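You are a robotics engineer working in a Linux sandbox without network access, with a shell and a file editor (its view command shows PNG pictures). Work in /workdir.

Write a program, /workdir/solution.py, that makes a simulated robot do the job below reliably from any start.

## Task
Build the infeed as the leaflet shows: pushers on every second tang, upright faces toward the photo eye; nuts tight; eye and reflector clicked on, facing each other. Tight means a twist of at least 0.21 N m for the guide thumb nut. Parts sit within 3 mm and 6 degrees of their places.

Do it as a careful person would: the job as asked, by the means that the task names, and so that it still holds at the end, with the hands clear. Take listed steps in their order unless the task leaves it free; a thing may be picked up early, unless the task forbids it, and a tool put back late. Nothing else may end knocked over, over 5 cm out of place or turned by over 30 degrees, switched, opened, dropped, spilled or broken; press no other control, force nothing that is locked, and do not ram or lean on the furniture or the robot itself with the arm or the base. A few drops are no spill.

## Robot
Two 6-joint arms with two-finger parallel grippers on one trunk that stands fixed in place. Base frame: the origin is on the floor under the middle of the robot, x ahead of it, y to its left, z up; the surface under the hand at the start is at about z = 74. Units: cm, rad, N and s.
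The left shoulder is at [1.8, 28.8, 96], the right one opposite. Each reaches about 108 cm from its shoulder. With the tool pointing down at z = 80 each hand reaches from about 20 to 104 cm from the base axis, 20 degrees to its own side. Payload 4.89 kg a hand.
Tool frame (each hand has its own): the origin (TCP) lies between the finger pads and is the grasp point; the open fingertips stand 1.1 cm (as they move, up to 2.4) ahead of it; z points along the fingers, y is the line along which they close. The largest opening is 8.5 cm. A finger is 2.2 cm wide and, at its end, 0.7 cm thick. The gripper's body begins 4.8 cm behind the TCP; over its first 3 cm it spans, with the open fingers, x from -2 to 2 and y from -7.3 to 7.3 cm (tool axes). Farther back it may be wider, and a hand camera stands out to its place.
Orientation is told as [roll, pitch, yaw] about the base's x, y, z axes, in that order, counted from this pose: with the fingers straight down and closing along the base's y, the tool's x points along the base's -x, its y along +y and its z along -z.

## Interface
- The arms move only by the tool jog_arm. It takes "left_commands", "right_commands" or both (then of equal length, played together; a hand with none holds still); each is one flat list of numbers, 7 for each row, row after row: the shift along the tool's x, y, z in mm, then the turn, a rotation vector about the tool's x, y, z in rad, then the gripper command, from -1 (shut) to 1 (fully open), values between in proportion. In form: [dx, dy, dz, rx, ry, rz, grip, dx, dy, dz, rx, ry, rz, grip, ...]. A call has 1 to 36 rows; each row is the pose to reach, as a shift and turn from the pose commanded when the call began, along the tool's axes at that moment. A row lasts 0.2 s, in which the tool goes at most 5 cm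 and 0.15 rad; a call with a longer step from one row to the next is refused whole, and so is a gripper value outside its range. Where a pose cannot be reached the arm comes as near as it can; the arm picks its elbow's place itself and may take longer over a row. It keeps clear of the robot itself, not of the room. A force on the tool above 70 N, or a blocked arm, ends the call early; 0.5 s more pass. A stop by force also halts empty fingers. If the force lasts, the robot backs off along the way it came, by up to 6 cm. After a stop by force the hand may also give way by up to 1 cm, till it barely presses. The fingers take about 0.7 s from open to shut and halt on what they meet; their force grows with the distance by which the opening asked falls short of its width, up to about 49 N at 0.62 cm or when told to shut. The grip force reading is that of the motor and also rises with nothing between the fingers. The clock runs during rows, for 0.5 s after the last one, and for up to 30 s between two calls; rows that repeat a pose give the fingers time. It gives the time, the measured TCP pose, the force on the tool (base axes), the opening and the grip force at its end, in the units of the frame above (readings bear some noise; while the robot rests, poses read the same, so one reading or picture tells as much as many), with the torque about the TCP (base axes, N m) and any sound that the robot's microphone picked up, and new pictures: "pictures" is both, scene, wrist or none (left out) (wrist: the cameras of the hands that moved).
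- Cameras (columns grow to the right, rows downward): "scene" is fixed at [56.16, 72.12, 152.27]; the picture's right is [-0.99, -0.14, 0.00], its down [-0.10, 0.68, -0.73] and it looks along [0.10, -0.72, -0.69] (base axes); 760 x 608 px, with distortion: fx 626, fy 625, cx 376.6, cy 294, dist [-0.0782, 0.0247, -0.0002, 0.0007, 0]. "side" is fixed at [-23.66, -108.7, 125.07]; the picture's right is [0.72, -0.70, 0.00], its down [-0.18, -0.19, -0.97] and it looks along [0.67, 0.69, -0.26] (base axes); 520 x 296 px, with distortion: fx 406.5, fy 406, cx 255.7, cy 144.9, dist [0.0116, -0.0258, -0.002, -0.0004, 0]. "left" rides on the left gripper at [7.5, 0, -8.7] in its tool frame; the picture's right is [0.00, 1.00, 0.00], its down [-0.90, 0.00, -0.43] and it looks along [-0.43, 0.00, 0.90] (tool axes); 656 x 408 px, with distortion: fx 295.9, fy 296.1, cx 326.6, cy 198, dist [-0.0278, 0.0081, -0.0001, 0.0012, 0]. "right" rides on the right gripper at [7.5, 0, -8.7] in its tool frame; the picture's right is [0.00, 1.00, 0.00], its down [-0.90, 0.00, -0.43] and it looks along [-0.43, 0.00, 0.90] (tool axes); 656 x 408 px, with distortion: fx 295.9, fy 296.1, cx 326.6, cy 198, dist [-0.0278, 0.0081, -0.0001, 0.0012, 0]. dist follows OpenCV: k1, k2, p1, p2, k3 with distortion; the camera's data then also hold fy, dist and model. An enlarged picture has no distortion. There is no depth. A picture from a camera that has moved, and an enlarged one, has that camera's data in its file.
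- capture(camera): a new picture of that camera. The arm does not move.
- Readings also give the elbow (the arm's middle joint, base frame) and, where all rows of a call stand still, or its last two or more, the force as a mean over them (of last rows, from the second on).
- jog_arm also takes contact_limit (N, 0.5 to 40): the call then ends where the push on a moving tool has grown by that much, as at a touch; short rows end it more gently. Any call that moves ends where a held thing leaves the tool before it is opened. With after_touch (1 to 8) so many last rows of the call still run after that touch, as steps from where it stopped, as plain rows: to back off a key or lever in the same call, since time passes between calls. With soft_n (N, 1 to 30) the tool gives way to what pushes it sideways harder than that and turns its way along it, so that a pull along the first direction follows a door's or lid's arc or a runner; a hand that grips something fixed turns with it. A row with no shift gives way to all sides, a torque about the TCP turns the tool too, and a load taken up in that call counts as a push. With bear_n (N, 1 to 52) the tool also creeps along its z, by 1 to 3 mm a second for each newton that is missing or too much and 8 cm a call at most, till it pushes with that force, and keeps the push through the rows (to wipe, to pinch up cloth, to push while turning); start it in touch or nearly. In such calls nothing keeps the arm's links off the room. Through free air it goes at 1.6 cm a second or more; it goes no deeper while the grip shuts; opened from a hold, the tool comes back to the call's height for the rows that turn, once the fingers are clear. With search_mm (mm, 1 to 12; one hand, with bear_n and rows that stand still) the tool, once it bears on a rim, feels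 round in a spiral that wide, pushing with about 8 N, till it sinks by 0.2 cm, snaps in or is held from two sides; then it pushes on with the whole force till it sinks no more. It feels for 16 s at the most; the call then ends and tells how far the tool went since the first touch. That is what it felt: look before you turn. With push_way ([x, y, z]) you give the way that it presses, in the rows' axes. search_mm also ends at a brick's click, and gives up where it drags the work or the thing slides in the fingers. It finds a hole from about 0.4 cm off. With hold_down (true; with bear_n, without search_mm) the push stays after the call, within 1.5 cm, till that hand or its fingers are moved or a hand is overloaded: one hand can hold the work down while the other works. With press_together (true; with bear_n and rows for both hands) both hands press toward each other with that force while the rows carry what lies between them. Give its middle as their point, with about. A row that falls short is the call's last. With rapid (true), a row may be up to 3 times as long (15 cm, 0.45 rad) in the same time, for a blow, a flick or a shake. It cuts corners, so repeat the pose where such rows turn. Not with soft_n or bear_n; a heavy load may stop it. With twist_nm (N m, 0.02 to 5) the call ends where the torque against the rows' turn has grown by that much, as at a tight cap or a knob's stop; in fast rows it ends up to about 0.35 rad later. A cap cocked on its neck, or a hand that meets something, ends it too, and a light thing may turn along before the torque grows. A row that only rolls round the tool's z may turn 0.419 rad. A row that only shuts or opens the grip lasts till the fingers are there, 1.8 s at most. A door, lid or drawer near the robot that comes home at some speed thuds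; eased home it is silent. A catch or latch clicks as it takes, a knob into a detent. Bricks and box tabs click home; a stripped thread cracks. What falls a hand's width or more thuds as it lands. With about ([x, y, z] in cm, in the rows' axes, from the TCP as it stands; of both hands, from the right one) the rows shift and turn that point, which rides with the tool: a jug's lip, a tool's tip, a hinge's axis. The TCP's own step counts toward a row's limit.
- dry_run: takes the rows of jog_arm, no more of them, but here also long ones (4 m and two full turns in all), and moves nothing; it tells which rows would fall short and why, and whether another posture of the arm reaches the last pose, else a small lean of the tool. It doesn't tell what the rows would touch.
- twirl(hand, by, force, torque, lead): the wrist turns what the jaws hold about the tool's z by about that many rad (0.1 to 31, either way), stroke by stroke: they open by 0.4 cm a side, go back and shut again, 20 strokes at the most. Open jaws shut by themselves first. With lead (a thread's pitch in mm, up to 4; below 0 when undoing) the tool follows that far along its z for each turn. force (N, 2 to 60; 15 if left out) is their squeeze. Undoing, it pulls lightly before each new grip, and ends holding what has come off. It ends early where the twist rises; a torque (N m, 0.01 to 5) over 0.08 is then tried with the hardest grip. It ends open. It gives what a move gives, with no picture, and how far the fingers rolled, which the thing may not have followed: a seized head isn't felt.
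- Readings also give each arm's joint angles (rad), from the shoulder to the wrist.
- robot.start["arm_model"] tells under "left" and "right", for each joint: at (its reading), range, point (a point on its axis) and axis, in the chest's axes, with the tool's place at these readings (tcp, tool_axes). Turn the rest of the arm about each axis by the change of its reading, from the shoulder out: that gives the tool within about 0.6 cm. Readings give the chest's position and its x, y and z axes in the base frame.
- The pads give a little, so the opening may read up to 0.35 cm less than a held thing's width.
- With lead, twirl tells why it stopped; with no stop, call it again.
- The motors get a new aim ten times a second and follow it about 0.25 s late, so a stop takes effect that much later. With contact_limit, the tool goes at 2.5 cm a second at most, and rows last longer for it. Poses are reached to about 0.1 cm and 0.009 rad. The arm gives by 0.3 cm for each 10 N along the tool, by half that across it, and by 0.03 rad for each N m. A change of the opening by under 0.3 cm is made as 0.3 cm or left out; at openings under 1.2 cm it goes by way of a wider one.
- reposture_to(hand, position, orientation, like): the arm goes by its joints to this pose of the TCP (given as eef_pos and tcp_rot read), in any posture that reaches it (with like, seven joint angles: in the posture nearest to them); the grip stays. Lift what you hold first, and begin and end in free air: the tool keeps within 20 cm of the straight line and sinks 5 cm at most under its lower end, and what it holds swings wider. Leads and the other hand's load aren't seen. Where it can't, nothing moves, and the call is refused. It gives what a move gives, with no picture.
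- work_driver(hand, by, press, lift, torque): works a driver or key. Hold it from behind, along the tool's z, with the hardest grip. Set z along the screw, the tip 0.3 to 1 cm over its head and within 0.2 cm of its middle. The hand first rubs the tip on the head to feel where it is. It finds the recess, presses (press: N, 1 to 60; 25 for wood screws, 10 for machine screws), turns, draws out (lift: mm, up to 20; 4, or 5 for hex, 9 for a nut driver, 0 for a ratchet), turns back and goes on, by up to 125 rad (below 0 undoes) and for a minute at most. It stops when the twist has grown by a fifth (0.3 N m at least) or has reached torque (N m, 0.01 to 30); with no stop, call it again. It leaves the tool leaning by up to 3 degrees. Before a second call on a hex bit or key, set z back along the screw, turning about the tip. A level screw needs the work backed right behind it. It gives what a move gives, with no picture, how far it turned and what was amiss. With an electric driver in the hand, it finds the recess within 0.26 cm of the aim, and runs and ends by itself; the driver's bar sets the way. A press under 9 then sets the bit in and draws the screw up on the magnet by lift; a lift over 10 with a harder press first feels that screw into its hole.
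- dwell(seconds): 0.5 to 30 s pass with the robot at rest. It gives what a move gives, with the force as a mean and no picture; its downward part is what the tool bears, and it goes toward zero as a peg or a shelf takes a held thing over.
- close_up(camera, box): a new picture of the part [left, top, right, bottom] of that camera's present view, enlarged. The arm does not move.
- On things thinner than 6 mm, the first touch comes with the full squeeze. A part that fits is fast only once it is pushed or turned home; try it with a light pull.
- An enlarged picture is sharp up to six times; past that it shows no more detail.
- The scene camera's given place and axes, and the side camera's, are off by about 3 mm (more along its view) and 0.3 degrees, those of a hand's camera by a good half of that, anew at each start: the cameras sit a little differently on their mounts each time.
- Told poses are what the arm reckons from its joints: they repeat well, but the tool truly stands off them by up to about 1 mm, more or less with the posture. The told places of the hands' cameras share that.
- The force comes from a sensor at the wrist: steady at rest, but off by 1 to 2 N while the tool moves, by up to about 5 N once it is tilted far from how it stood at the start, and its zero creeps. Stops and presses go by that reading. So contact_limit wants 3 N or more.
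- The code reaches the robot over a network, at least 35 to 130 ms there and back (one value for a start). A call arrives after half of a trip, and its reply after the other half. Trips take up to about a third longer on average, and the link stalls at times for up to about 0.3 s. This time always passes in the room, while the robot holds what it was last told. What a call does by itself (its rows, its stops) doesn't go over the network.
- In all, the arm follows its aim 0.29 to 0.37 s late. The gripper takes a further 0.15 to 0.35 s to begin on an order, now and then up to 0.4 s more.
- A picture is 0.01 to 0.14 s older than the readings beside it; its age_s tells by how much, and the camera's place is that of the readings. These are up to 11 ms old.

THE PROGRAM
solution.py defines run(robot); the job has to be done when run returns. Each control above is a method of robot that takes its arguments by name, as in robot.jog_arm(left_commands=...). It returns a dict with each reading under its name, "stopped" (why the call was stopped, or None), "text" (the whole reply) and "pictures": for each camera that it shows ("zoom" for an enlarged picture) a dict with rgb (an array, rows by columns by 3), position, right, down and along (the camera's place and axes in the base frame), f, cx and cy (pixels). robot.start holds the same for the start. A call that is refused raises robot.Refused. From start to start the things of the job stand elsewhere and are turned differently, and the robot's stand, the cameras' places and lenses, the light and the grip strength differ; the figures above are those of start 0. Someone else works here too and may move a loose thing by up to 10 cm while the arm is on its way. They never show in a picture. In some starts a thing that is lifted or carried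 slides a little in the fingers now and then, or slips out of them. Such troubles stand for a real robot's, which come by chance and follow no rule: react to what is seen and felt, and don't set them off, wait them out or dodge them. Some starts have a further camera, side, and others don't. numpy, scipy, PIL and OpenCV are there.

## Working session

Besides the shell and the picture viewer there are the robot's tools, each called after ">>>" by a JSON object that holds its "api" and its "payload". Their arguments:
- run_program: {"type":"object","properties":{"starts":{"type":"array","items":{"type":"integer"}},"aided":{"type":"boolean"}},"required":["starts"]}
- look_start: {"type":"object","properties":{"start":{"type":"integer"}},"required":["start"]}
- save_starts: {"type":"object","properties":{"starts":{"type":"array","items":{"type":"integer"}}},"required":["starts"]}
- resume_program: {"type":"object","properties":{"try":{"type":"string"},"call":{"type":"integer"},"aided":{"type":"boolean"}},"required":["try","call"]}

Start 0 reads:
time_s: 0.0
left_eef_pos: [54.62, 12.55, 110.55]
left_tcp_rot: [0.0, 0.0, 0.0]
left_force: [0.0, 0.0, 0.0]
left_ft_torque: [0.0, 0.0, 0.0]
left_finger_gap: 8.53
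left_finger_force: 0.1
left_joint angles: [0.305, 0.147, 0.0, 1.508, 1.655, 1.571, 0.305]
left_elbow: [11.7, 39.48, 138.01]
right_eef_pos: [65.37, -46.15, 101.48]
right_tcp_rot: [0.0, -0.002, -0.002]
right_force: [0.0, 0.0, 0.0]
right_ft_torque: [0.0, 0.0, 0.0]
right_finger_gap: 8.53
right_finger_force: 0.0
right_joint angles: [-0.297, 0.25, 0.0, 1.62, 1.869, 1.571, -0.295]
right_elbow: [16.19, -44.4, 137.18]
chest position: [-0.0, -0.01, 96.01]
chest axes: [[1.0, -0.0004, 0.0], [0.0004, 1.0, 0.0], [0.0, 0.0, 1.0]]
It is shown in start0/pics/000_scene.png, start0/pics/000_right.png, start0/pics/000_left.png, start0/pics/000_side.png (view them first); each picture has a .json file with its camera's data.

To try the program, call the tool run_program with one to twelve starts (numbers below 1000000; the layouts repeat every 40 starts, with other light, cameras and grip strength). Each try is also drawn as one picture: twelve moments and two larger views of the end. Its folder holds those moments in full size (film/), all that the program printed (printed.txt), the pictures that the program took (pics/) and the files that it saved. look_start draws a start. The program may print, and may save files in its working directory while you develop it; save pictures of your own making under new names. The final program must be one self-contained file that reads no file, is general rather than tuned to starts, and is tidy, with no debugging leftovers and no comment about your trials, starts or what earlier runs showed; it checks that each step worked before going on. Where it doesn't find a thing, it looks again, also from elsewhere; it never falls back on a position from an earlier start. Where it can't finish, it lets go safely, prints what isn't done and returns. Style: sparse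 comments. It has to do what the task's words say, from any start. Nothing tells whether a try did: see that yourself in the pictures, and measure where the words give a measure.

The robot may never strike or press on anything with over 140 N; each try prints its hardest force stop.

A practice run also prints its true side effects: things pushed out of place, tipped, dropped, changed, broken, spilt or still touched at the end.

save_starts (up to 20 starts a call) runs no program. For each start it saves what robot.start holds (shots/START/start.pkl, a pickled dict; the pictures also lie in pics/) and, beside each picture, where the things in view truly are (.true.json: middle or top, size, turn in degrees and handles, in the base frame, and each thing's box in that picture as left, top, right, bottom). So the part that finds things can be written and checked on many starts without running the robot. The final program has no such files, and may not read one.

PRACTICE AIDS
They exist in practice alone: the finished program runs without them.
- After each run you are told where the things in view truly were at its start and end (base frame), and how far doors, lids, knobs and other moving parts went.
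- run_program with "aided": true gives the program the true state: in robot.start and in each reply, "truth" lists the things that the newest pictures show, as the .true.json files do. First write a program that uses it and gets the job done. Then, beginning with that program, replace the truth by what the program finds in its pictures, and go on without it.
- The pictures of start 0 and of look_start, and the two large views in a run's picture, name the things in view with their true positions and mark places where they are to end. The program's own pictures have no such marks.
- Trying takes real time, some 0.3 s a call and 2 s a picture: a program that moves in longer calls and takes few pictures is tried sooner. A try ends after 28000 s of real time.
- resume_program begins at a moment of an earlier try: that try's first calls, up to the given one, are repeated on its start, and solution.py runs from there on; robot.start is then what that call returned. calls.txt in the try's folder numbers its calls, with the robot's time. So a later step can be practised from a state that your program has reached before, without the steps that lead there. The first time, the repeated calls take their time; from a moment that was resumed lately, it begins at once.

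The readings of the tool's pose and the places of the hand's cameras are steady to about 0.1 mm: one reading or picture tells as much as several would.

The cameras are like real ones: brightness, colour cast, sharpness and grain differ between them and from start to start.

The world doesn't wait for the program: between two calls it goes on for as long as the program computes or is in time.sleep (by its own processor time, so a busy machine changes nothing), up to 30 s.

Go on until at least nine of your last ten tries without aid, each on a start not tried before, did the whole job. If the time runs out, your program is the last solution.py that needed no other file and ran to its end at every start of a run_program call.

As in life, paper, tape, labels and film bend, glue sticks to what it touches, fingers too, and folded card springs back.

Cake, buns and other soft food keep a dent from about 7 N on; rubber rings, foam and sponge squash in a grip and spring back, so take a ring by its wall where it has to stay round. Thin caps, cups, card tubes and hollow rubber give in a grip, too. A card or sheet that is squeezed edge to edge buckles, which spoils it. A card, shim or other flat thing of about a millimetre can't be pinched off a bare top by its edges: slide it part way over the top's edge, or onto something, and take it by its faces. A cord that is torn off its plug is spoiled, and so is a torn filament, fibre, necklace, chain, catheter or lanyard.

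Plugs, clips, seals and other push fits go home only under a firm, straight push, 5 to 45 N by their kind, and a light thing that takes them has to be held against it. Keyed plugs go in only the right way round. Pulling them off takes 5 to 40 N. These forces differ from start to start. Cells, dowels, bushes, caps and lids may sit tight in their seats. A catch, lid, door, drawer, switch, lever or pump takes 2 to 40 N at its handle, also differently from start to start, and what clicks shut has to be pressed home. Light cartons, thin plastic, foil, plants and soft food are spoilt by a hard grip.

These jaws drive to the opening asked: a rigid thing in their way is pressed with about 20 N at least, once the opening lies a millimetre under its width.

```bash
cd /workdir; ls -laR . | head -60; cat start0/pics/*.json
```

```text
.:
total 16
drwxr-xr-x  4 agent agent 4096 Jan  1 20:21 .
drwxr-xr-x 22 root  root  4096 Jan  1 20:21 ..
drwxr-xr-x  2 agent agent 4096 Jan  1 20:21 pics
drwxr-xr-x  3 agent agent 4096 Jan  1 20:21 start0

./pics:
total 8
drwxr-xr-x 2 agent agent 4096 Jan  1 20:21 .
drwxr-xr-x 4 agent agent 4096 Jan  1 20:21 ..

./start0:
total 12
drwxr-xr-x 3 agent agent 4096 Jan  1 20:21 .
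drwxr-xr-x 4 agent agent 4096 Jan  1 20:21 ..
drwxr-xr-x 2 agent agent 4096 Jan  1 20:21 pics

./start0/pics:
total 1748
drwxr-xr-x 2 agent agent   4096 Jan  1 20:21 .
drwxr-xr-x 3 agent agent   4096 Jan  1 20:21 ..
-rw-r--r-- 1 agent agent    272 Jan  1  1970 000_left.json
-rw-r--r-- 1 agent agent 347193 Jan  1  1970 000_left.png
-rw-r--r-- 1 agent agent    273 Jan  1  1970 000_right.json
-rw-r--r-- 1 agent agent 322088 Jan  1  1970 000_right.png
-rw-r--r-- 1 agent agent    274 Jan  1  1970 000_scene.json
-rw-r--r-- 1 agent agent 781824 Jan  1  1970 000_scene.png
-rw-r--r-- 1 agent agent    276 Jan  1  1970 000_side.json
-rw-r--r-- 1 agent agent 309399 Jan  1  1970 000_side.png
{"position": [47.11, 12.59, 119.15], "right": [-0.0007, 1.0, 0.0011], "down": [0.9028, 0.0002, 0.4301], "along": [0.4301, 0.0013, -0.9028], "f": 295.9, "cx": 326.6, "cy": 198.0, "fy": 296.1, "dist": [-0.0278, 0.0081, -0.0001, 0.0012, 0], "model": "radial", "age_s": 0.051}{"position": [57.84, -46.21, 110.19], "right": [0.0002, 1.0, 0.0016], "down": [0.9024, -0.0009, 0.4309], "along": [0.4309, 0.0015, -0.9024], "f": 295.9, "cx": 326.6, "cy": 198.0, "fy": 296.1, "dist": [-0.0278, 0.0081, -0.0001, 0.0012, 0], "model": "radial", "age_s": 0.028}{"position": [56.16, 72.12, 152.27], "right": [-0.9895, -0.1443, 0.0], "down": [-0.0991, 0.68, -0.7265], "along": [0.1048, -0.7189, -0.6872], "f": 626.0, "cx": 376.6, "cy": 294.0, "fy": 625.0, "dist": [-0.0782, 0.0247, -0.0002, 0.0007, 0], "model": "radial", "age_s": 0.043}{"position": [-23.66, -108.7, 125.07], "right": [0.7179, -0.6961, 0.0], "down": [-0.1823, -0.188, -0.9651], "along": [0.6718, 0.6929, -0.2618], "f": 406.5, "cx": 255.7, "cy": 144.9, "fy": 406.0, "dist": [0.0116, -0.0258, -0.002, -0.0004, 0], "model": "radial", "age_s": 0.056}
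```

View /workdir/start0/pics/000_scene.png

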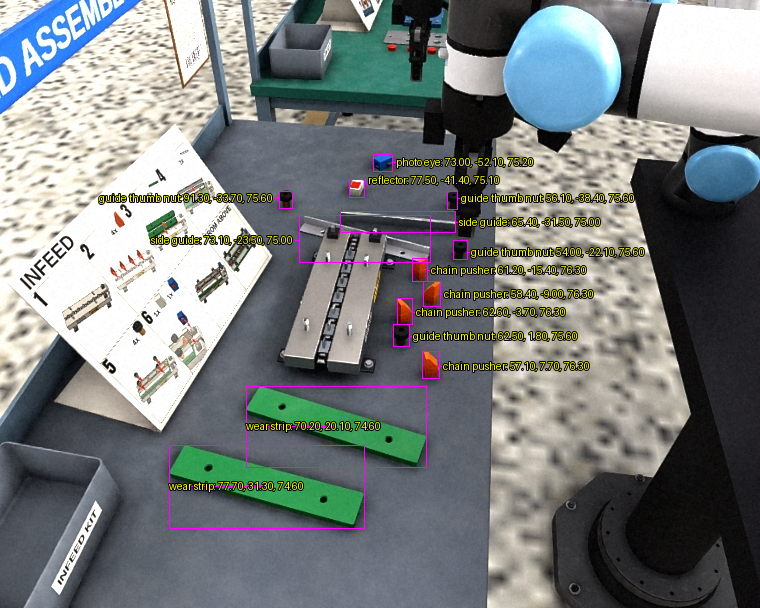

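View /workdir/start0/pics/000_left.png

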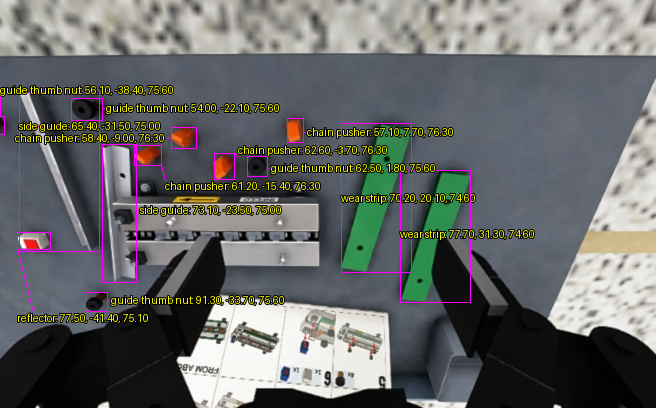

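View /workdir/start0/pics/000_right.png

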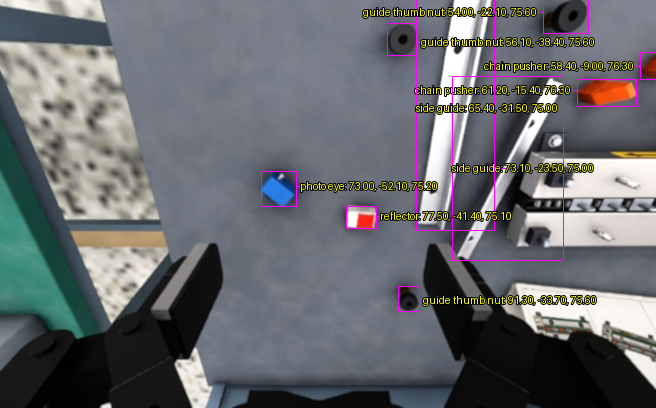

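View /workdir/start0/pics/000_side.png

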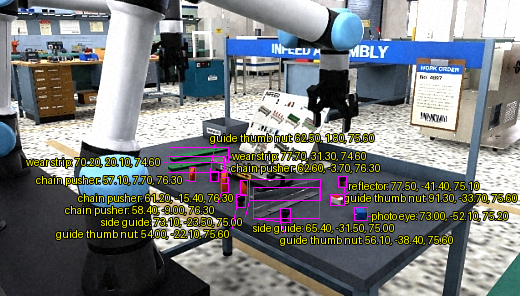

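>>> {"api": "save_starts", "payload": {"starts": [0,1,2,3,4,5,6,7,8,9,10,11,12,13,14,15,16,17,18,19]}}

```text
shots/0: start.pkl, pics/000_scene.true.json, pics/000_right.true.json, pics/000_left.true.json, pics/000_side.true.json
shots/1: start.pkl, pics/000_scene.true.json, pics/000_right.true.json, pics/000_left.true.json, pics/000_side.true.json
shots/2: start.pkl, pics/000_scene.true.json, pics/000_right.true.json, pics/000_left.true.json, pics/000_side.true.json
shots/3: start.pkl, pics/000_scene.true.json, pics/000_right.true.json, pics/000_left.true.json, pics/000_side.true.json
shots/4: start.pkl, pics/000_scene.true.json, pics/000_right.true.json, pics/000_left.true.json, pics/000_side.true.json
shots/5: start.pkl, pics/000_scene.true.json, pics/000_right.true.json, pics/000_left.true.json, pics/000_side.true.json
shots/6: start.pkl, pics/000_scene.true.json, pics/000_right.true.json, pics/000_left.true.json, pics/000_side.true.json
shots/7: start.pkl, pics/000_scene.true.json, pics/000_right.true.json, pics/000_left.true.json, pics/000_side.true.json
shots/8: start.pkl, pics/000_scene.true.json, pics/000_right.true.json, pics/000_left.true.json, pics/000_side.true.json
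shots/9: start.pkl, pics/000_scene.true.json, pics/000_right.true.json, pics/000_left.true.json, pics/000_side.true.json
shots/10: start.pkl, pics/000_scene.true.json, pics/000_right.true.json, pics/000_left.true.json, pics/000_side.true.json
shots/11: start.pkl, pics/000_scene.true.json, pics/000_right.true.json, pics/000_left.true.json, pics/000_side.true.json
shots/12: start.pkl, pics/000_scene.true.json, pics/000_right.true.json, pics/000_left.true.json, pics/000_side.true.json
shots/13: start.pkl, pics/000_scene.true.json, pics/000_right.true.json, pics/000_left.true.json, pics/000_side.true.json
shots/14: start.pkl, pics/000_scene.true.json, pics/000_right.true.json, pics/000_left.true.json, pics/000_side.true.json
shots/15: start.pkl, pics/000_scene.true.json, pics/000_right.true.json, pics/000_left.true.json, pics/000_side.true.json
shots/16: start.pkl, pics/000_scene.true.json, pics/000_right.true.json, pics/000_left.true.json, pics/000_side.true.json
shots/17: start.pkl, pics/000_scene.true.json, pics/000_right.true.json, pics/000_left.true.json, pics/000_side.true.json
shots/18: start.pkl, pics/000_scene.true.json, pics/000_right.true.json, pics/000_left.true.json, pics/000_side.true.json
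shots/19: start.pkl, pics/000_scene.true.json, pics/000_right.true.json, pics/000_left.true.json, pics/000_side.true.json
```

>>> {"api": "look_start", "payload": {"start": 1}}

```text
time_s: 0.0
left_eef_pos: [67.17, 23.8, 101.43]
left_tcp_rot: [0.0, 0.002, 0.0]
left_force: [0.0, 0.0, 0.0]
left_ft_torque: [0.0, 0.0, 0.0]
left_finger_gap: 8.53
left_finger_force: 0.1
left_joint angles: [0.077, 0.351, 0.0, 1.485, 1.834, 1.571, 0.077]
left_elbow: [20.5, 40.21, 135.89]
right_eef_pos: [67.08, -21.55, 100.89]
right_tcp_rot: [0.0, 0.0, 0.0]
right_force: [0.0, 0.0, 0.0]
right_ft_torque: [0.0, 0.0, 0.0]
right_finger_gap: 8.53
right_finger_force: 0.1
right_joint angles: [0.113, 0.368, 0.0, 1.477, 1.843, 1.571, 0.115]
right_elbow: [21.09, -39.6, 135.7]
chest position: [-0.01, -0.0, 96.02]
chest axes: [[1.0, -0.0004, 0.0], [0.0004, 1.0, 0.0], [0.0, 0.0, 1.0]]
pictures: runs/002_start1/pics/000_scene.png, runs/002_start1/pics/000_right.png, runs/002_start1/pics/000_left.png, runs/002_start1/pics/000_side.png
```

>>> {"api": "save_starts", "payload": {"starts": [20,21,22,23,24,25,26,27,28,29,30,31,32,33,34,35,36,37,38,39]}}

```text
shots/20: start.pkl, pics/000_scene.true.json, pics/000_right.true.json, pics/000_left.true.json, pics/000_side.true.json
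shots/21: start.pkl, pics/000_scene.true.json, pics/000_right.true.json, pics/000_left.true.json, pics/000_side.true.json
shots/22: start.pkl, pics/000_scene.true.json, pics/000_right.true.json, pics/000_left.true.json, pics/000_side.true.json
shots/23: start.pkl, pics/000_scene.true.json, pics/000_right.true.json, pics/000_left.true.json, pics/000_side.true.json
shots/24: start.pkl, pics/000_scene.true.json, pics/000_right.true.json, pics/000_left.true.json, pics/000_side.true.json
shots/25: start.pkl, pics/000_scene.true.json, pics/000_right.true.json, pics/000_left.true.json, pics/000_side.true.json
shots/26: start.pkl, pics/000_scene.true.json, pics/000_right.true.json, pics/000_left.true.json, pics/000_side.true.json
shots/27: start.pkl, pics/000_scene.true.json, pics/000_right.true.json, pics/000_left.true.json, pics/000_side.true.json
shots/28: start.pkl, pics/000_scene.true.json, pics/000_right.true.json, pics/000_left.true.json, pics/000_side.true.json
shots/29: start.pkl, pics/000_scene.true.json, pics/000_right.true.json, pics/000_left.true.json, pics/000_side.true.json
shots/30: start.pkl, pics/000_scene.true.json, pics/000_right.true.json, pics/000_left.true.json, pics/000_side.true.json
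shots/31: start.pkl, pics/000_scene.true.json, pics/000_right.true.json, pics/000_left.true.json, pics/000_side.true.json
shots/32: start.pkl, pics/000_scene.true.json, pics/000_right.true.json, pics/000_left.true.json, pics/000_side.true.json
shots/33: start.pkl, pics/000_scene.true.json, pics/000_right.true.json, pics/000_left.true.json, pics/000_side.true.json
shots/34: start.pkl, pics/000_scene.true.json, pics/000_right.true.json, pics/000_left.true.json, pics/000_side.true.json
shots/35: start.pkl, pics/000_scene.true.json, pics/000_right.true.json, pics/000_left.true.json, pics/000_side.true.json
shots/36: start.pkl, pics/000_scene.true.json, pics/000_right.true.json, pics/000_left.true.json, pics/000_side.true.json
shots/37: start.pkl, pics/000_scene.true.json, pics/000_right.true.json, pics/000_left.true.json, pics/000_side.true.json
shots/38: start.pkl, pics/000_scene.true.json, pics/000_right.true.json, pics/000_left.true.json, pics/000_side.true.json
shots/39: start.pkl, pics/000_scene.true.json, pics/000_right.true.json, pics/000_left.true.json, pics/000_side.true.json
```

```bash
cd /workdir; ls shots/0 shots/0/pics; cat shots/0/pics/000_scene.true.json; echo; python3 -c "
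import pickle
s=pickle.load(open('shots/0/start.pkl','rb'))
for k,v in s.items():
    if k=='pictures':
        for c,p in v.items(): print(c,{a:(b if a!='rgb' else b.shape) for a,b in p.items()})
    else: print(k,repr(v)[:3000])
"; nproc; free -g; python3 -c "import cv2,scipy,numpy; print(cv2.__version__,scipy.__version__,numpy.__version__)"; pip list 2>/dev/null
```

```text
shots/0:
pics
start.pkl

shots/0/pics:
000_left.json
000_left.png
000_left.true.json
000_right.json
000_right.png
000_right.true.json
000_scene.json
000_scene.png
000_scene.true.json
000_side.json
000_side.png
000_side.true.json
{"time_s": 0.0, "things": [{"name": "chain pusher", "centre": [62.6, -3.7, 76.3], "size": [2.2, 1.6, 4.6], "yaw": 34.0, "tilt": 0, "foot_top_z": [74.0, 78.6], "box": [397, 298, 412, 324]}, {"name": "chain pusher", "centre": [57.1, 7.7, 76.3], "size": [2.2, 1.6, 4.6], "yaw": 16.0, "tilt": 0, "foot_top_z": [74.0, 78.6], "box": [422, 351, 439, 378]}, {"name": "chain pusher", "centre": [61.2, -15.4, 76.3], "size": [2.2, 1.6, 4.6], "yaw": 132.0, "tilt": 0, "foot_top_z": [74.0, 78.6], "box": [412, 258, 427, 281]}, {"name": "chain pusher", "centre": [58.4, -9.0, 76.3], "size": [2.2, 1.6, 4.6], "yaw": 151.0, "tilt": 0, "foot_top_z": [74.0, 78.6], "box": [423, 281, 440, 306]}, {"name": "wear strip", "centre": [70.2, 20.1, 74.6], "size": [27.0, 4.8, 1.2], "yaw": -11.0, "tilt": 0, "foot_top_z": [74.0, 75.2], "box": [246, 386, 426, 467]}, {"name": "side guide", "centre": [73.1, -23.5, 75.0], "size": [27.0, 3.0, 2.1], "yaw": 166.0, "tilt": 0, "foot_top_z": [74.0, 76.1], "box": [299, 215, 430, 262]}, {"name": "wear strip", "centre": [77.7, 31.3, 74.6], "size": [27.0, 4.8, 1.2], "yaw": 173.0, "tilt": 0, "foot_top_z": [74.0, 75.2], "box": [169, 445, 364, 528]}, {"name": "side guide", "centre":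 [65.4, -31.5, 75.0], "size": [27.0, 3.0, 2.1], "yaw": -1.0, "tilt": 0, "foot_top_z": [74.0, 76.1], "box": [340, 211, 455, 232]}, {"name": "guide thumb nut", "centre": [62.5, 1.8, 75.6], "size": [2.8, 2.8, 3.2], "yaw": -24.0, "tilt": 0, "foot_top_z": [74.0, 77.2], "box": [393, 324, 409, 346]}, {"name": "guide thumb nut", "centre": [91.3, -33.7, 75.6], "size": [2.8, 2.8, 3.2], "yaw": 9.0, "tilt": 0, "foot_top_z": [74.0, 77.2], "box": [279, 191, 292, 208]}, {"name": "guide thumb nut", "centre": [56.1, -38.4, 75.6], "size": [2.8, 2.8, 3.2], "yaw": 169.0, "tilt": 0, "foot_top_z": [74.0, 77.2], "box": [447, 191, 457, 209]}, {"name": "guide thumb nut", "centre": [54.0, -22.1, 75.6], "size": [2.8, 2.8, 3.2], "yaw": 52.0, "tilt": 0, "foot_top_z": [74.0, 77.2], "box": [453, 240, 467, 259]}, {"name": "photo eye", "centre": [73.0, -52.1, 75.2], "size": [2.4, 3.6, 3.6], "yaw": -130.0, "tilt": 90, "foot_top_z": [74.0, 76.4], "box": [373, 154, 392, 171]}, {"name": "reflector", "centre": [77.5, -41.4, 75.1], "size": [2.4, 2.2, 3.6], "yaw": 175.0, "tilt": 90, "foot_top_z": [74.0, 76.1], "box": [349, 179, 364, 197]}]}
stopped None
text 'time_s: 0.0\nleft_eef_pos: [54.62, 12.55, 110.55]\nleft_tcp_rot: [0.0, 0.0, 0.0]\nleft_force: [0.0, 0.0, 0.0]\nleft_ft_torque: [0.0, 0.0, 0.0]\nleft_finger_gap: 8.53\nleft_finger_force: 0.1\nleft_joint angles: [0.305, 0.147, 0.0, 1.508, 1.655, 1.571, 0.305]\nleft_elbow: [11.7, 39.48, 138.01]\nright_eef_pos: [65.37, -46.15, 101.48]\nright_tcp_rot: [0.0, -0.002, -0.002]\nright_force: [0.0, 0.0, 0.0]\nright_ft_torque: [0.0, 0.0, 0.0]\nright_finger_gap: 8.53\nright_finger_force: 0.0\nright_joint angles: [-0.297, 0.25, 0.0, 1.62, 1.869, 1.571, -0.295]\nright_elbow: [16.19, -44.4, 137.18]\nchest position: [-0.0, -0.01, 96.01]\nchest axes: [[1.0, -0.0004, 0.0],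 [0.0004, 1.0, 0.0], [0.0, 0.0, 1.0]]'
time_s 0.0
left_eef_pos [54.62, 12.55, 110.55]
left_tcp_rot [0.0, 0.0, 0.0]
left_force [0.0, 0.0, 0.0]
left_ft_torque [0.0, 0.0, 0.0]
left_finger_gap 8.53
left_finger_force 0.1
left_joint angles [0.305, 0.147, 0.0, 1.508, 1.655, 1.571, 0.305]
left_elbow [11.7, 39.48, 138.01]
right_eef_pos [65.37, -46.15, 101.48]
right_tcp_rot [0.0, -0.002, -0.002]
right_force [0.0, 0.0, 0.0]
right_ft_torque [0.0, 0.0, 0.0]
right_finger_gap 8.53
right_finger_force 0.0
right_joint angles [-0.297, 0.25, 0.0, 1.62, 1.869, 1.571, -0.295]
right_elbow [16.19, -44.4, 137.18]
chest position [-0.0, -0.01, 96.01]
chest axes [[1.0, -0.0004, 0.0], [0.0004, 1.0, 0.0], [0.0, 0.0, 1.0]]
scene {'position': array([ 56.16,  72.12, 152.27]), 'right': array([-0.9895, -0.1443,  0.    ]), 'down': array([-0.0991,  0.68  , -0.7265]), 'along': array([ 0.1048, -0.7189, -0.6872]), 'f': 626.0, 'cx': 376.6, 'cy': 294.0, 'fy': 625.0, 'dist': array([-0.0782,  0.0247, -0.0002,  0.0007,  0.    ]), 'model': 'radial', 'age_s': 0.043, 'rgb': (608, 760, 3)}
right {'position': array([ 57.84, -46.21, 110.19]), 'right': array([2.0e-04, 1.0e+00, 1.6e-03]), 'down': array([ 9.024e-01, -9.000e-04,  4.309e-01]), 'along': array([ 0.4309,  0.0015, -0.9024]), 'f': 295.9, 'cx': 326.6, 'cy': 198.0, 'fy': 296.1, 'dist': array([-0.0278,  0.0081, -0.0001,  0.0012,  0.    ]), 'model': 'radial', 'age_s': 0.028, 'rgb': (408, 656, 3)}
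left {'position': array([ 47.11,  12.59, 119.15]), 'right': array([-7.0e-04,  1.0e+00,  1.1e-03]), 'down': array([9.028e-01, 2.000e-04, 4.301e-01]), 'along': array([ 0.4301,  0.0013, -0.9028]), 'f': 295.9, 'cx': 326.6, 'cy': 198.0, 'fy': 296.1, 'dist': array([-0.0278,  0.0081, -0.0001,  0.0012,  0.    ]), 'model': 'radial', 'age_s': 0.051, 'rgb': (408, 656, 3)}
side {'position': array([ -23.66, -108.7 ,  125.07]), 'right': array([ 0.7179, -0.6961,  0.    ]), 'down': array([-0.1823, -0.188 , -0.9651]), 'along': array([ 0.6718,  0.6929, -0.2618]), 'f': 406.5, 'cx': 255.7, 'cy': 144.9, 'fy': 406.0, 'dist': array([ 0.0116, -0.0258, -0.002 , -0.0004,  0.    ]), 'model': 'radial', 'age_s': 0.056, 'rgb': (296, 520, 3)}
arm_model {'left': {'at': [0.30613, 0.14608, 0.0, 1.50866, 1.65457, 1.57045, 0.30578], 'range': [[-2.96706, 2.96706], [-1.65806, 1.95477], [0.0, 0.0], [0.03491, 2.86234], [-1.15192, 4.76475], [-2.96706, 2.96706], [-3.05433, 3.05433]], 'point': [[6.0, 42.0, 0.0], [1.84, 28.84, 0.0], [1.84, 28.84, 0.0], [11.69, 39.47, 42.05], [48.93, 27.7, 38.76], [45.11, 15.59, 38.76], [54.64, 12.57, 28.76]], 'axis': [[0.0, 0.0, -1.0], [0.3013, 0.9535, 0.0], [0.0, 0.0, 0.0], [0.3013, 0.9535, 0.0], [-0.3013, -0.9535, 0.0], [0.9535, -0.3013, -0.0001], [0.0002, 0.0003, 1.0]], 'slides': [False, False, False, False, False, False, False], 'tcp': [54.64, 12.57, 14.56], 'tool_axes': [[-1.0, 0.0003, 0.0002], [0.0003, 1.0, -0.0003], [-0.0002, -0.0003, -1.0]]}, 'right': {'at': [-0.29653, 0.24993, 0.0, 1.61879, 1.8696, 1.5701, -0.29531], 'range': [[-2.96706, 2.96706], [-1.65806, 1.95477], [0.0, 0.0], [0.03491, 2.86234], [-1.15192, 4.76475], [-2.96706, 2.96706], [-3.05433, 3.05433]], 'point': [[6.0, -42.0, 0.0], [10.03, -28.8, 0.0], [10.03, -28.8, 0.0], [16.25, -44.4, 41.18], [52.09, -55.35, 29.67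], [55.8, -43.21, 29.67], [65.38, -46.13, 19.68]], 'axis': [[0.0, 0.0, 1.0], [0.2923, 0.9563, 0.0], [0.0, 0.0, 0.0], [0.2923, 0.9563, 0.0], [-0.2923, -0.9563, 0.0], [-0.9563, 0.2923, -0.0008], [0.001, 0.0003, -1.0]], 'slides': [False, False, False, False, False, False, False], 'tcp': [65.39, -46.12, 5.48], 'tool_axes': [[-1.0, 0.0013, -0.001], [0.0013, 1.0, 0.0003], [0.001, 0.0003, -1.0]]}}
2
               total        used        free      shared  buff/cache   available
Mem:               3           0           3           0           0           3
Swap:              0           0           0
4.12.0 1.16.1 2.3.5
```

View /workdir/runs/002_start1/pics/000_scene.png

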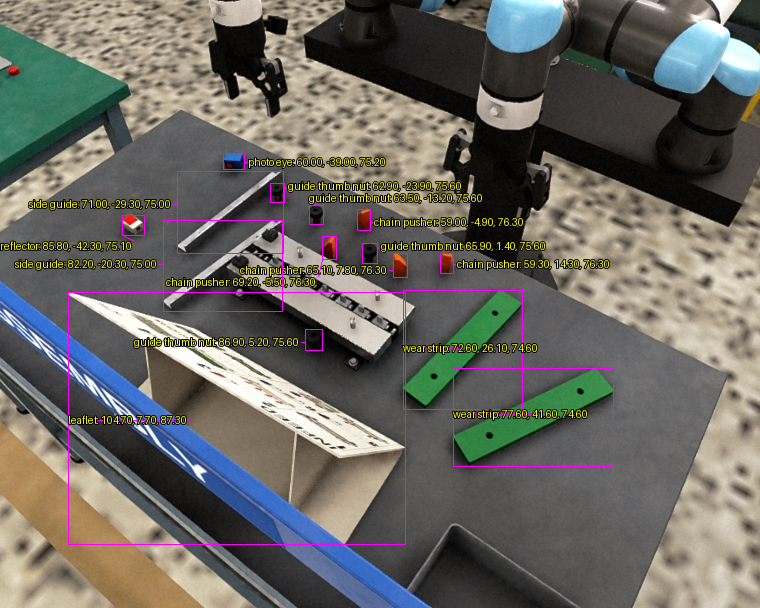

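```bash
cd /workdir; mkdir -p tmp; cat > tmp/mont.py <<'E'
import pickle,cv2,numpy as np,json,glob
for g in range(0,40,8):
    ims=[]
    for i in range(g,g+8):
        s=pickle.load(open(f'shots/{i}/start.pkl','rb'))
        im=cv2.resize(s['pictures']['scene']['rgb'][:,:,::-1],(500,400))
        cv2.putText(im,str(i),(5,25),0,1,(0,255,255),2)
        ims.append(im)
    cv2.imwrite(f'tmp/m{g}.png',np.vstack([np.hstack(ims[:4]),np.hstack(ims[4:])]))
for i in range(40):
    s=pickle.load(open(f'shots/{i}/start.pkl','rb'))
    p=s['pictures']
    print(i,s['left_eef_pos'],s['right_eef_pos'],s['chest position'],list(p),p['scene']['position'],p['scene']['rgb'].shape,p['left']['rgb'].shape,round(p['left']['f']), s['left_tcp_rot'])
E
python3 tmp/mont.py
```

```text
0 [54.62, 12.55, 110.55] [65.37, -46.15, 101.48] [-0.0, -0.01, 96.01] ['scene', 'right', 'left', 'side'] [ 56.16  72.12 152.27] (608, 760, 3) (408, 656, 3) 296 [0.0, 0.0, 0.0]
1 [67.17, 23.8, 101.43] [67.08, -21.55, 100.89] [-0.01, -0.0, 96.02] ['scene', 'right', 'left', 'side'] [127.79  47.82 160.62] (608, 760, 3) (408, 656, 3) 296 [0.0, 0.002, 0.0]
2 [55.32, 24.96, 102.54] [57.62, -17.42, 108.62] [-0.01, 0.0, 96.01] ['scene', 'right', 'left', 'side'] [ 18.51 -87.91 169.04] (608, 760, 3) (408, 656, 3) 296 [0.0, 0.0, 0.0]
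3 [65.18, 34.12, 108.75] [53.13, -17.61, 109.68] [0.0, -0.01, 95.99] ['scene', 'right', 'left', 'side'] [ 30.17 -76.96 156.09] (608, 760, 3) (408, 656, 3) 296 [0.0, 0.0, 0.0]
4 [54.36, 13.59, 108.5] [51.3, -22.68, 109.6] [0.01, 0.0, 96.02] ['scene', 'right', 'left', 'side'] [ 47.73 -63.21 166.48] (608, 760, 3) (408, 656, 3) 296 [0.0, 0.0, 0.0]
5 [63.56, 18.2, 103.4] [62.77, -40.54, 109.37] [-0.01, 0.0, 96.01] ['scene', 'right', 'left', 'side'] [120.11  44.52 149.32] (608, 760, 3) (408, 656, 3) 296 [0.0, 0.0, 0.0]
6 [46.68, 37.71, 100.85] [55.05, -10.79, 102.31] [0.01, -0.0, 95.99] ['scene', 'right', 'left', 'side'] [103.04 -56.17 165.21] (608, 760, 3) (408, 656, 3) 296 [0.0, 0.0, 0.0]
7 [57.97, 15.01, 104.13] [62.99, -29.16, 110.96] [0.01, 0.0, 96.0] ['scene', 'right', 'left', 'side'] [  -9.13 -126.41  188.51] (608, 760, 3) (408, 656, 3) 296 [0.0, 0.0, -0.002]
8 [64.28, 47.18, 102.04] [55.25, -8.98, 103.11] [0.02, -0.0, 96.01] ['scene', 'right', 'left', 'side'] [ -1.43  75.78 143.86] (608, 760, 3) (408, 656, 3) 296 [0.0, 0.0, 0.0]
9 [54.15, 14.53, 108.75] [66.78, -42.57, 108.14] [-0.0, -0.0, 96.0] ['scene', 'right', 'left', 'side'] [ 60.33  78.01 152.24] (608, 760, 3) (408, 656, 3) 296 [0.0, 0.0, 0.0]
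10 [58.67, 25.36, 108.87] [51.47, -22.2, 107.21] [-0.0, -0.01, 96.0] ['scene', 'right', 'left', 'side'] [ 32.28 -96.52 189.02] (608, 760, 3) (408, 656, 3) 296 [0.0, 0.0, -0.002]
11 [54.96, 35.1, 104.71] [52.56, -19.47, 104.79] [0.0, 0.02, 95.99] ['scene', 'right', 'left', 'side'] [116.98  39.97 169.91] (608, 760, 3) (408, 656, 3) 296 [0.0, 0.0, 0.0]
12 [48.23, 37.58, 107.6] [54.05, -14.83, 106.8] [-0.01, -0.01, 96.0] ['scene', 'right', 'left', 'side'] [ 48.27  93.37 146.55] (608, 760, 3) (408, 656, 3) 296 [0.0, 0.0, -0.002]
13 [63.29, 42.11, 101.04] [54.85, -11.51, 105.48] [-0.02, -0.0, 96.0] ['scene', 'right', 'left', 'side'] [ -22.92 -122.12  177.6 ] (608, 760, 3) (408, 656, 3) 296 [0.0, 0.0, -0.001]
14 [70.15, 31.47, 101.31] [70.24, -25.07, 101.12] [0.02, -0.0, 95.98] ['scene', 'right', 'left', 'side'] [118.26 -60.43 142.63] (608, 760, 3) (408, 656, 3) 296 [0.0, -0.002, -0.002]
15 [53.01, 18.27, 106.73] [58.68, -22.67, 108.32] [0.0, 0.0, 95.99] ['scene', 'right', 'left', 'side'] [  32.04 -120.79  161.2 ] (608, 760, 3) (408, 656, 3) 296 [0.0, 0.0, 0.0]
16 [55.94, 30.56, 100.62] [51.12, -22.94, 111.14] [-0.01, 0.0, 96.01] ['scene', 'right', 'left', 'side'] [128.72  31.77 172.09] (608, 760, 3) (408, 656, 3) 296 [0.0, 0.0, 0.0]
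17 [57.4, 22.7, 102.57] [62.74, -21.85, 105.79] [0.0, -0.01, 96.0] ['scene', 'right', 'left', 'side'] [ 18.18 107.96 168.63] (608, 760, 3) (408, 656, 3) 296 [0.0, 0.0, 0.0]
18 [66.01, 42.44, 104.19] [55.98, -4.03, 101.2] [-0.01, -0.01, 95.97] ['scene', 'right', 'left', 'side'] [ 99.69 -35.75 175.89] (608, 760, 3) (408, 656, 3) 296 [0.0, 0.0, 0.0]
19 [66.23, 33.54, 101.33] [62.3, -18.31, 106.85] [-0.01, -0.01, 95.98] ['scene', 'right', 'left', 'side'] [104.17 -54.83 157.6 ] (608, 760, 3) (408, 656, 3) 296 [0.0, 0.0, 0.0]
20 [56.63, 45.99, 102.7] [63.43, -18.14, 103.88] [-0.01, -0.0, 96.01] ['scene', 'right', 'left', 'side'] [ 27.02 -29.55 169.44] (608, 760, 3) (408, 656, 3) 296 [0.0, 0.0, 0.0]
21 [55.17, 29.9, 109.86] [62.32, -19.87, 101.85] [-0.01, -0.03, 95.99] ['scene', 'right', 'left', 'side'] [ 23.98 121.25 170.23] (608, 760, 3) (408, 656, 3) 296 [0.0, -0.002, -0.002]
22 [65.84, 32.03, 109.8] [61.69, -24.32, 100.64] [-0.01, -0.01, 96.01] ['scene', 'right', 'left', 'side'] [118.69  56.66 171.01] (608, 760, 3) (408, 656, 3) 296 [-0.002, 0.0, 0.0]
23 [53.45, 32.65, 108.58] [54.15, -14.48, 111.5] [0.0, -0.01, 96.0] ['scene', 'right', 'left', 'side'] [ 41.56 -67.4  141.85] (608, 760, 3) (408, 656, 3) 296 [0.0, 0.002, 0.0]
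24 [54.61, 12.91, 105.59] [57.59, -32.53, 107.71] [-0.01, 0.01, 96.0] ['scene', 'right', 'left', 'side'] [ 49.88 -99.07 160.12] (608, 760, 3) (408, 656, 3) 296 [0.0, 0.0, 0.0]
25 [68.88, 28.38, 105.66] [52.94, -18.38, 110.32] [0.0, -0.02, 96.0] ['scene', 'right', 'left', 'side'] [ 54.85 -72.62 161.19] (608, 760, 3) (408, 656, 3) 296 [0.0, 0.0, 0.0]
26 [67.6, 43.16, 108.62] [55.43, -8.11, 108.85] [-0.01, -0.0, 95.99] ['scene', 'right', 'left', 'side'] [129.06  -2.86 173.76] (608, 760, 3) (408, 656, 3) 296 [0.0, 0.0, 0.0]
27 [60.9, 44.34, 111.21] [54.15, -14.43, 109.04] [0.01, -0.01, 95.99] ['scene', 'right', 'left', 'side'] [ 21.83 -99.79 171.52] (608, 760, 3) (408, 656, 3) 296 [0.0, 0.0, -0.002]
28 [57.51, 16.32, 104.33] [54.06, -28.69, 101.48] [0.0, -0.01, 95.97] ['scene', 'right', 'left', 'side'] [ 48.95  81.33 144.93] (608, 760, 3) (408, 656, 3) 296 [0.002, 0.002, -0.002]
29 [58.82, 13.09, 108.51] [54.13, -34.64, 110.5] [0.0, -0.01, 96.01] ['scene', 'right', 'left', 'side'] [ 13.    92.45 161.79] (608, 760, 3) (408, 656, 3) 296 [0.0, 0.0, 0.0]
30 [52.28, 20.29, 107.38] [63.33, -24.79, 110.24] [-0.0, -0.0, 96.0] ['scene', 'right', 'left', 'side'] [122.69 -55.37 161.95] (608, 760, 3) (408, 656, 3) 296 [-0.004, 0.0, 0.0]
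31 [51.84, 21.32, 108.39] [53.4, -17.02, 105.72] [0.01, 0.01, 95.99] ['scene', 'right', 'left', 'side'] [ 49.76 -53.79 173.3 ] (608, 760, 3) (408, 656, 3) 296 [0.0, 0.0, -0.001]
32 [62.27, 44.83, 105.3] [60.29, -19.4, 108.06] [-0.0, 0.01, 95.99] ['scene', 'right', 'left', 'side'] [100.01  87.81 154.31] (608, 760, 3) (408, 656, 3) 296 [0.0, 0.0, 0.0]
33 [62.0, 30.52, 106.67] [62.63, -23.07, 104.55] [-0.0, -0.01, 96.0] ['scene', 'right', 'left', 'side'] [ 33.22 -86.74 148.37] (608, 760, 3) (408, 656, 3) 296 [0.0, -0.002, -0.002]
34 [52.93, 35.64, 100.99] [61.44, -20.45, 102.24] [0.0, 0.0, 95.99] ['scene', 'right', 'left', 'side'] [112.43 -45.49 155.11] (608, 760, 3) (408, 656, 3) 296 [0.0, 0.0, -0.003]
35 [69.28, 36.31, 103.37] [62.8, -14.12, 105.98] [0.0, 0.01, 96.01] ['scene', 'right', 'left', 'side'] [101.63 -64.63 155.33] (608, 760, 3) (408, 656, 3) 296 [0.0, 0.0, -0.002]
36 [61.89, 43.57, 100.98] [54.58, -12.75, 110.07] [-0.01, 0.01, 96.01] ['scene', 'right', 'left', 'side'] [ 21.13 -86.91 167.97] (608, 760, 3) (408, 656, 3) 296 [0.0, 0.002, 0.0]
37 [54.2, 14.3, 109.58] [51.4, -31.21, 108.67] [-0.01, 0.01, 96.02] ['scene', 'right', 'left', 'side'] [ 58.7  -69.5  168.27] (608, 760, 3) (408, 656, 3) 296 [0.0, -0.002, 0.0]
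38 [47.71, 43.5, 110.32] [55.3, -9.24, 104.76] [-0.01, -0.0, 95.99] ['scene', 'right', 'left', 'side'] [ 92.9  -63.88 155.51] (608, 760, 3) (408, 656, 3) 296 [0.0, 0.0, 0.0]
39 [53.97, 32.59, 102.34] [53.78, -15.84, 107.56] [0.01, 0.01, 96.02] ['scene', 'right', 'left', 'side'] [-22.18  88.58 154.52] (608, 760, 3) (408, 656, 3) 296 [-0.004, -0.002, 0.003]
```

```bash
cd /workdir; cat > tmp/tr.py <<'E'
import json,glob
def truth(i):
    out={}
    for f in glob.glob(f'shots/{i}/pics/*.true.json'):
        for t in json.load(open(f))['things']:
            out[(t['name'],tuple(t.get('centre',t.get('top'))))]=t
    return list(out.values())
if __name__=='__main__':
  import collections,numpy as np
  d=collections.defaultdict(list)
  for i in range(40):
    T=truth(i)
    print(i,dict(collections.Counter(t['name'] for t in T)))
    for t in T: d[t['name']].append(t)
  for k,v in d.items():
    c=np.array([t['centre'] for t in v])
    print(k,len(v),c.min(0),c.max(0),set(tuple(t['size']) for t in v),set(t['tilt'] for t in v), set(tuple(t.keys()) for t in v))
    print(sorted(int(t['yaw']) for t in v))
E
python3 tmp/tr.py
```

```text
0 {'chain pusher': 4, 'wear strip': 2, 'side guide': 2, 'guide thumb nut': 4, 'photo eye': 1, 'reflector': 1}
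1 {'chain pusher': 4, 'wear strip': 2, 'side guide': 2, 'guide thumb nut': 4, 'photo eye': 1, 'reflector': 1, 'leaflet': 1}
2 {'chain pusher': 4, 'wear strip': 2, 'side guide': 2, 'guide thumb nut': 4, 'photo eye': 1, 'reflector': 1}
3 {'chain pusher': 4, 'wear strip': 2, 'side guide': 2, 'guide thumb nut': 4, 'photo eye': 1, 'reflector': 1}
4 {'chain pusher': 4, 'wear strip': 2, 'side guide': 2, 'guide thumb nut': 4, 'photo eye': 1, 'reflector': 1}
5 {'chain pusher': 4, 'wear strip': 2, 'side guide': 2, 'guide thumb nut': 4, 'photo eye': 1, 'reflector': 1}
6 {'chain pusher': 4, 'wear strip': 2, 'side guide': 2, 'guide thumb nut': 4, 'photo eye': 1, 'reflector': 1}
7 {'chain pusher': 4, 'wear strip': 2, 'side guide': 2, 'guide thumb nut': 4, 'photo eye': 1, 'reflector': 1}
8 {'chain pusher': 4, 'wear strip': 2, 'side guide': 2, 'guide thumb nut': 4, 'photo eye': 1, 'reflector': 1}
9 {'chain pusher': 4, 'wear strip': 2, 'side guide': 2, 'guide thumb nut': 4, 'photo eye': 1, 'reflector': 1}
10 {'chain pusher': 4, 'wear strip': 2, 'side guide': 2, 'guide thumb nut': 4, 'photo eye': 1, 'reflector': 1}
11 {'chain pusher': 4, 'wear strip': 2, 'side guide': 2, 'guide thumb nut': 4, 'photo eye': 1, 'reflector': 1}
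12 {'chain pusher': 4, 'wear strip': 2, 'side guide': 2, 'guide thumb nut': 4, 'photo eye': 1, 'reflector': 1}
13 {'chain pusher': 4, 'wear strip': 2, 'side guide': 2, 'guide thumb nut': 4, 'photo eye': 1, 'reflector': 1}
14 {'chain pusher': 4, 'wear strip': 2, 'side guide': 2, 'guide thumb nut': 4, 'photo eye': 1, 'reflector': 1, 'leaflet': 1, 'infeed kit box': 1}
15 {'chain pusher': 4, 'wear strip': 2, 'side guide': 2, 'guide thumb nut': 4, 'photo eye': 1, 'reflector': 1}
16 {'chain pusher': 4, 'wear strip': 2, 'side guide': 2, 'guide thumb nut': 4, 'photo eye': 1, 'reflector': 1}
17 {'chain pusher': 4, 'wear strip': 2, 'side guide': 2, 'guide thumb nut': 4, 'photo eye': 1, 'reflector': 1}
18 {'chain pusher': 4, 'wear strip': 2, 'side guide': 2, 'guide thumb nut': 4, 'photo eye': 1, 'reflector': 1}
19 {'chain pusher': 4, 'wear strip': 2, 'side guide': 2, 'guide thumb nut': 4, 'photo eye': 1, 'reflector': 1}
20 {'chain pusher': 4, 'wear strip': 2, 'side guide': 2, 'guide thumb nut': 4, 'photo eye': 1, 'reflector': 1}
21 {'chain pusher': 4, 'wear strip': 2, 'side guide': 2, 'guide thumb nut': 4, 'photo eye': 1, 'reflector': 1}
22 {'chain pusher': 4, 'wear strip': 2, 'side guide': 2, 'guide thumb nut': 4, 'photo eye': 1, 'reflector': 1}
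23 {'chain pusher': 4, 'wear strip': 2, 'side guide': 2, 'guide thumb nut': 4, 'photo eye': 1, 'reflector': 1}
24 {'chain pusher': 4, 'wear strip': 2, 'side guide': 2, 'guide thumb nut': 4, 'photo eye': 1, 'reflector': 1}
25 {'chain pusher': 4, 'wear strip': 2, 'side guide': 2, 'guide thumb nut': 4, 'photo eye': 1, 'reflector': 1}
26 {'chain pusher': 4, 'wear strip': 2, 'side guide': 2, 'guide thumb nut': 4, 'photo eye': 1, 'reflector': 1}
27 {'chain pusher': 4, 'wear strip': 2, 'side guide': 2, 'guide thumb nut': 4, 'photo eye': 1, 'reflector': 1}
28 {'chain pusher': 4, 'wear strip': 2, 'side guide': 2, 'guide thumb nut': 4, 'photo eye': 1, 'reflector': 1}
29 {'chain pusher': 4, 'wear strip': 2, 'side guide': 2, 'guide thumb nut': 4, 'photo eye': 1, 'reflector': 1}
30 {'chain pusher': 4, 'wear strip': 2, 'side guide': 2, 'guide thumb nut': 4, 'photo eye': 1, 'reflector': 1}
31 {'chain pusher': 4, 'wear strip': 2, 'side guide': 2, 'guide thumb nut': 4, 'photo eye': 1, 'reflector': 1}
32 {'chain pusher': 4, 'wear strip': 2, 'side guide': 2, 'guide thumb nut': 4, 'photo eye': 1, 'reflector': 1}
33 {'chain pusher': 4, 'wear strip': 2, 'side guide': 2, 'guide thumb nut': 4, 'photo eye': 1, 'reflector': 1}
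34 {'chain pusher': 4, 'wear strip': 2, 'side guide': 2, 'guide thumb nut': 4, 'photo eye': 1, 'reflector': 1}
35 {'chain pusher': 4, 'wear strip': 2, 'side guide': 2, 'guide thumb nut': 4, 'photo eye': 1, 'reflector': 1, 'leaflet': 1}
36 {'chain pusher': 4, 'wear strip': 2, 'side guide': 2, 'guide thumb nut': 4, 'photo eye': 1, 'reflector': 1}
37 {'chain pusher': 4, 'wear strip': 2, 'side guide': 2, 'guide thumb nut': 4, 'photo eye': 1, 'reflector': 1}
38 {'chain pusher': 4, 'wear strip': 2, 'side guide': 2, 'guide thumb nut': 4, 'photo eye': 1, 'reflector': 1}
39 {'chain pusher': 4, 'wear strip': 2, 'side guide': 2, 'guide thumb nut': 4, 'photo eye': 1, 'reflector': 1}
chain pusher 160 [ 49.5 -36.4  76.3] [94.4 54.9 76.3] {(2.2, 1.6, 4.6)} {0} {('name', 'centre', 'size', 'yaw', 'tilt', 'foot_top_z', 'box'), ('name', 'centre', 'size', 'yaw', 'tilt', 'foot_top_z')}
[-180, -178, -175, -171, -168, -161, -160, -158, -155, -155, -150, -145, -143, -142, -140, -139, -137, -134, -128, -127, -126, -125, -124, -121, -115, -109, -108, -107, -105, -104, -101, -100, -100, -99, -97, -97, -97, -95, -93, -88, -88, -81, -80, -78, -78, -76, -76, -74, -71, -71, -70, -68, -65, -63, -60, -60, -58, -50, -49, -45, -44, -43, -42, -39, -34, -33, -30, -28, -27, -25, -16, -14, -8, -2, -2, -1, 0, 1, 2, 4, 7, 7, 10, 12, 12, 14, 16, 16, 19, 22, 23, 26, 27, 27, 30, 34, 34, 36, 38, 38, 39, 45, 45, 46, 56, 56, 59, 61, 64, 64, 65, 66, 70, 73, 73, 77, 79, 82, 83, 83, 92, 93, 95, 96, 97, 99, 102, 104, 105, 108, 108, 109, 119, 123, 124, 128, 129, 132, 132, 135, 143, 144, 144, 150, 151, 152, 153, 158, 158, 159, 165, 168, 168, 169, 171, 174, 175, 176, 178, 179]
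wear strip 80 [62.4  8.9 74.6] [89.9 58.9 74.6] {(27.0, 4.8, 1.2)} {0} {('name', 'centre', 'size', 'yaw', 'tilt', 'foot_top_z', 'box')}
[-179, -179, -178, -176, -176, -161, -158, -153, -67, -28, -28, -27, -26, -19, -17, -16, -16, -13, -12, -11, -11, -10, -9, -7, -7, -7, -7, -7, -6, -6, -6, -6, -5, -4, -4, -4, -3, -3, -3, -3, -2, -2, -2, -2, -2, -1, -1, 0, 0, 0, 1, 2, 2, 3, 3, 3, 5, 7, 8, 10, 14, 18, 22, 35, 69, 79, 88, 115, 142, 151, 160, 164, 165, 168, 172, 173, 175, 175, 176, 178]
side guide 80 [ 54.9 -56.   75. ] [103.4  -0.7  75. ] {(27.0, 3.0, 2.1)} {0} {('name', 'centre', 'size', 'yaw', 'tilt', 'foot_top_z', 'box'), ('name', 'centre', 'size', 'yaw', 'tilt', 'foot_top_z')}
[-178, -177, -170, -170, -167, -118, -108, -108, -91, -84, -79, -40, -20, -20, -18, -18, -13, -13, -12, -11, -10, -10, -8, -7, -6, -4, -4, -3, -3, -2, -2, -2, -1, -1, 0, 0, 0, 0, 0, 0, 0, 0, 0, 0, 1, 1, 1, 1, 1, 2, 2, 2, 3, 3, 3, 4, 5, 5, 5, 5, 6, 6, 7, 7, 8, 8, 8, 10, 15, 22, 82, 84, 86, 99, 109, 166, 172, 173, 176, 177]
guide thumb nut 160 [ 48.2 -48.3  75.6] [99.8 37.5 75.6] {(2.8, 2.8, 3.2)} {0, 1} {('name', 'centre', 'size', 'yaw', 'tilt', 'foot_top_z', 'box'), ('name', 'centre', 'size', 'yaw', 'tilt', 'foot_top_z')}
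[-178, -175, -168, -165, -165, -163, -155, -152, -148, -148, -148, -147, -143, -143, -140, -138, -136, -130, -129, -126, -124, -123, -123, -121, -112, -111, -111, -107, -105, -103, -103, -100, -94, -94, -94, -93, -93, -91, -89, -89, -89, -85, -82, -81, -80, -80, -76, -74, -72, -68, -62, -59, -56, -55, -54, -53, -50, -50, -49, -47, -44, -41, -41, -39, -35, -27, -24, -24, -24, -22, -21, -20, -18, -15, -15, -9, -9, -9, -8, -5, -3, 3, 9, 9, 17, 18, 19, 20, 23, 27, 34, 35, 36, 45, 49, 50, 52, 53, 55, 57, 61, 66, 67, 68, 72, 72, 75, 77, 81, 81, 87, 90, 92, 92, 93, 93, 94, 96, 97, 97, 98, 99, 101, 103, 116, 118, 119, 125, 126, 127, 128, 132, 132, 136, 136, 138, 139, 139, 141, 141, 142, 143, 146, 146, 148, 151, 151, 153, 154, 160, 162, 162, 163, 164, 168, 168, 169, 171, 174, 178]
photo eye 40 [ 53.4 -52.1  75.2] [100.   -5.7  75.2] {(2.4, 3.6, 3.6)} {90} {('name', 'centre', 'size', 'yaw', 'tilt', 'foot_top_z', 'box'), ('name', 'centre', 'size', 'yaw', 'tilt', 'foot_top_z')}
[-175, -162, -160, -160, -155, -150, -141, -134, -130, -117, -111, -110, -93, -88, -72, -72, -66, -61, -60, -59, -54, -41, -37, -19, 5, 5, 6, 14, 25, 31, 47, 66, 86, 102, 114, 116, 132, 143, 145, 160]
reflector 40 [ 50.4 -53.   75.1] [98.3  7.7 75.1] {(2.4, 2.2, 3.6)} {90} {('name', 'centre', 'size', 'yaw', 'tilt', 'foot_top_z', 'box'), ('name', 'centre', 'size', 'yaw', 'tilt', 'foot_top_z')}
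[-173, -172, -161, -155, -153, -152, -144, -142, -135, -127, -127, -85, -84, -80, -66, -64, -49, -12, -7, -3, 4, 15, 18, 24, 25, 56, 62, 62, 66, 76, 85, 98, 119, 120, 120, 152, 154, 169, 175, 180]
leaflet 3 [97.1  2.2 87.3] [104.7  15.3  87.3] {(42.0, 19.3, 26.5)} {0} {('name', 'centre', 'size', 'yaw', 'tilt', 'foot_top_z', 'box')}
[-92, -89, -86]
infeed kit box 1 [104.5  45.2  78.5] [104.5  45.2  78.5] {(20.0, 15.0, 9.0)} {0} {('name', 'centre', 'size', 'yaw', 'tilt', 'foot_top_z', 'box')}
[-91]
```

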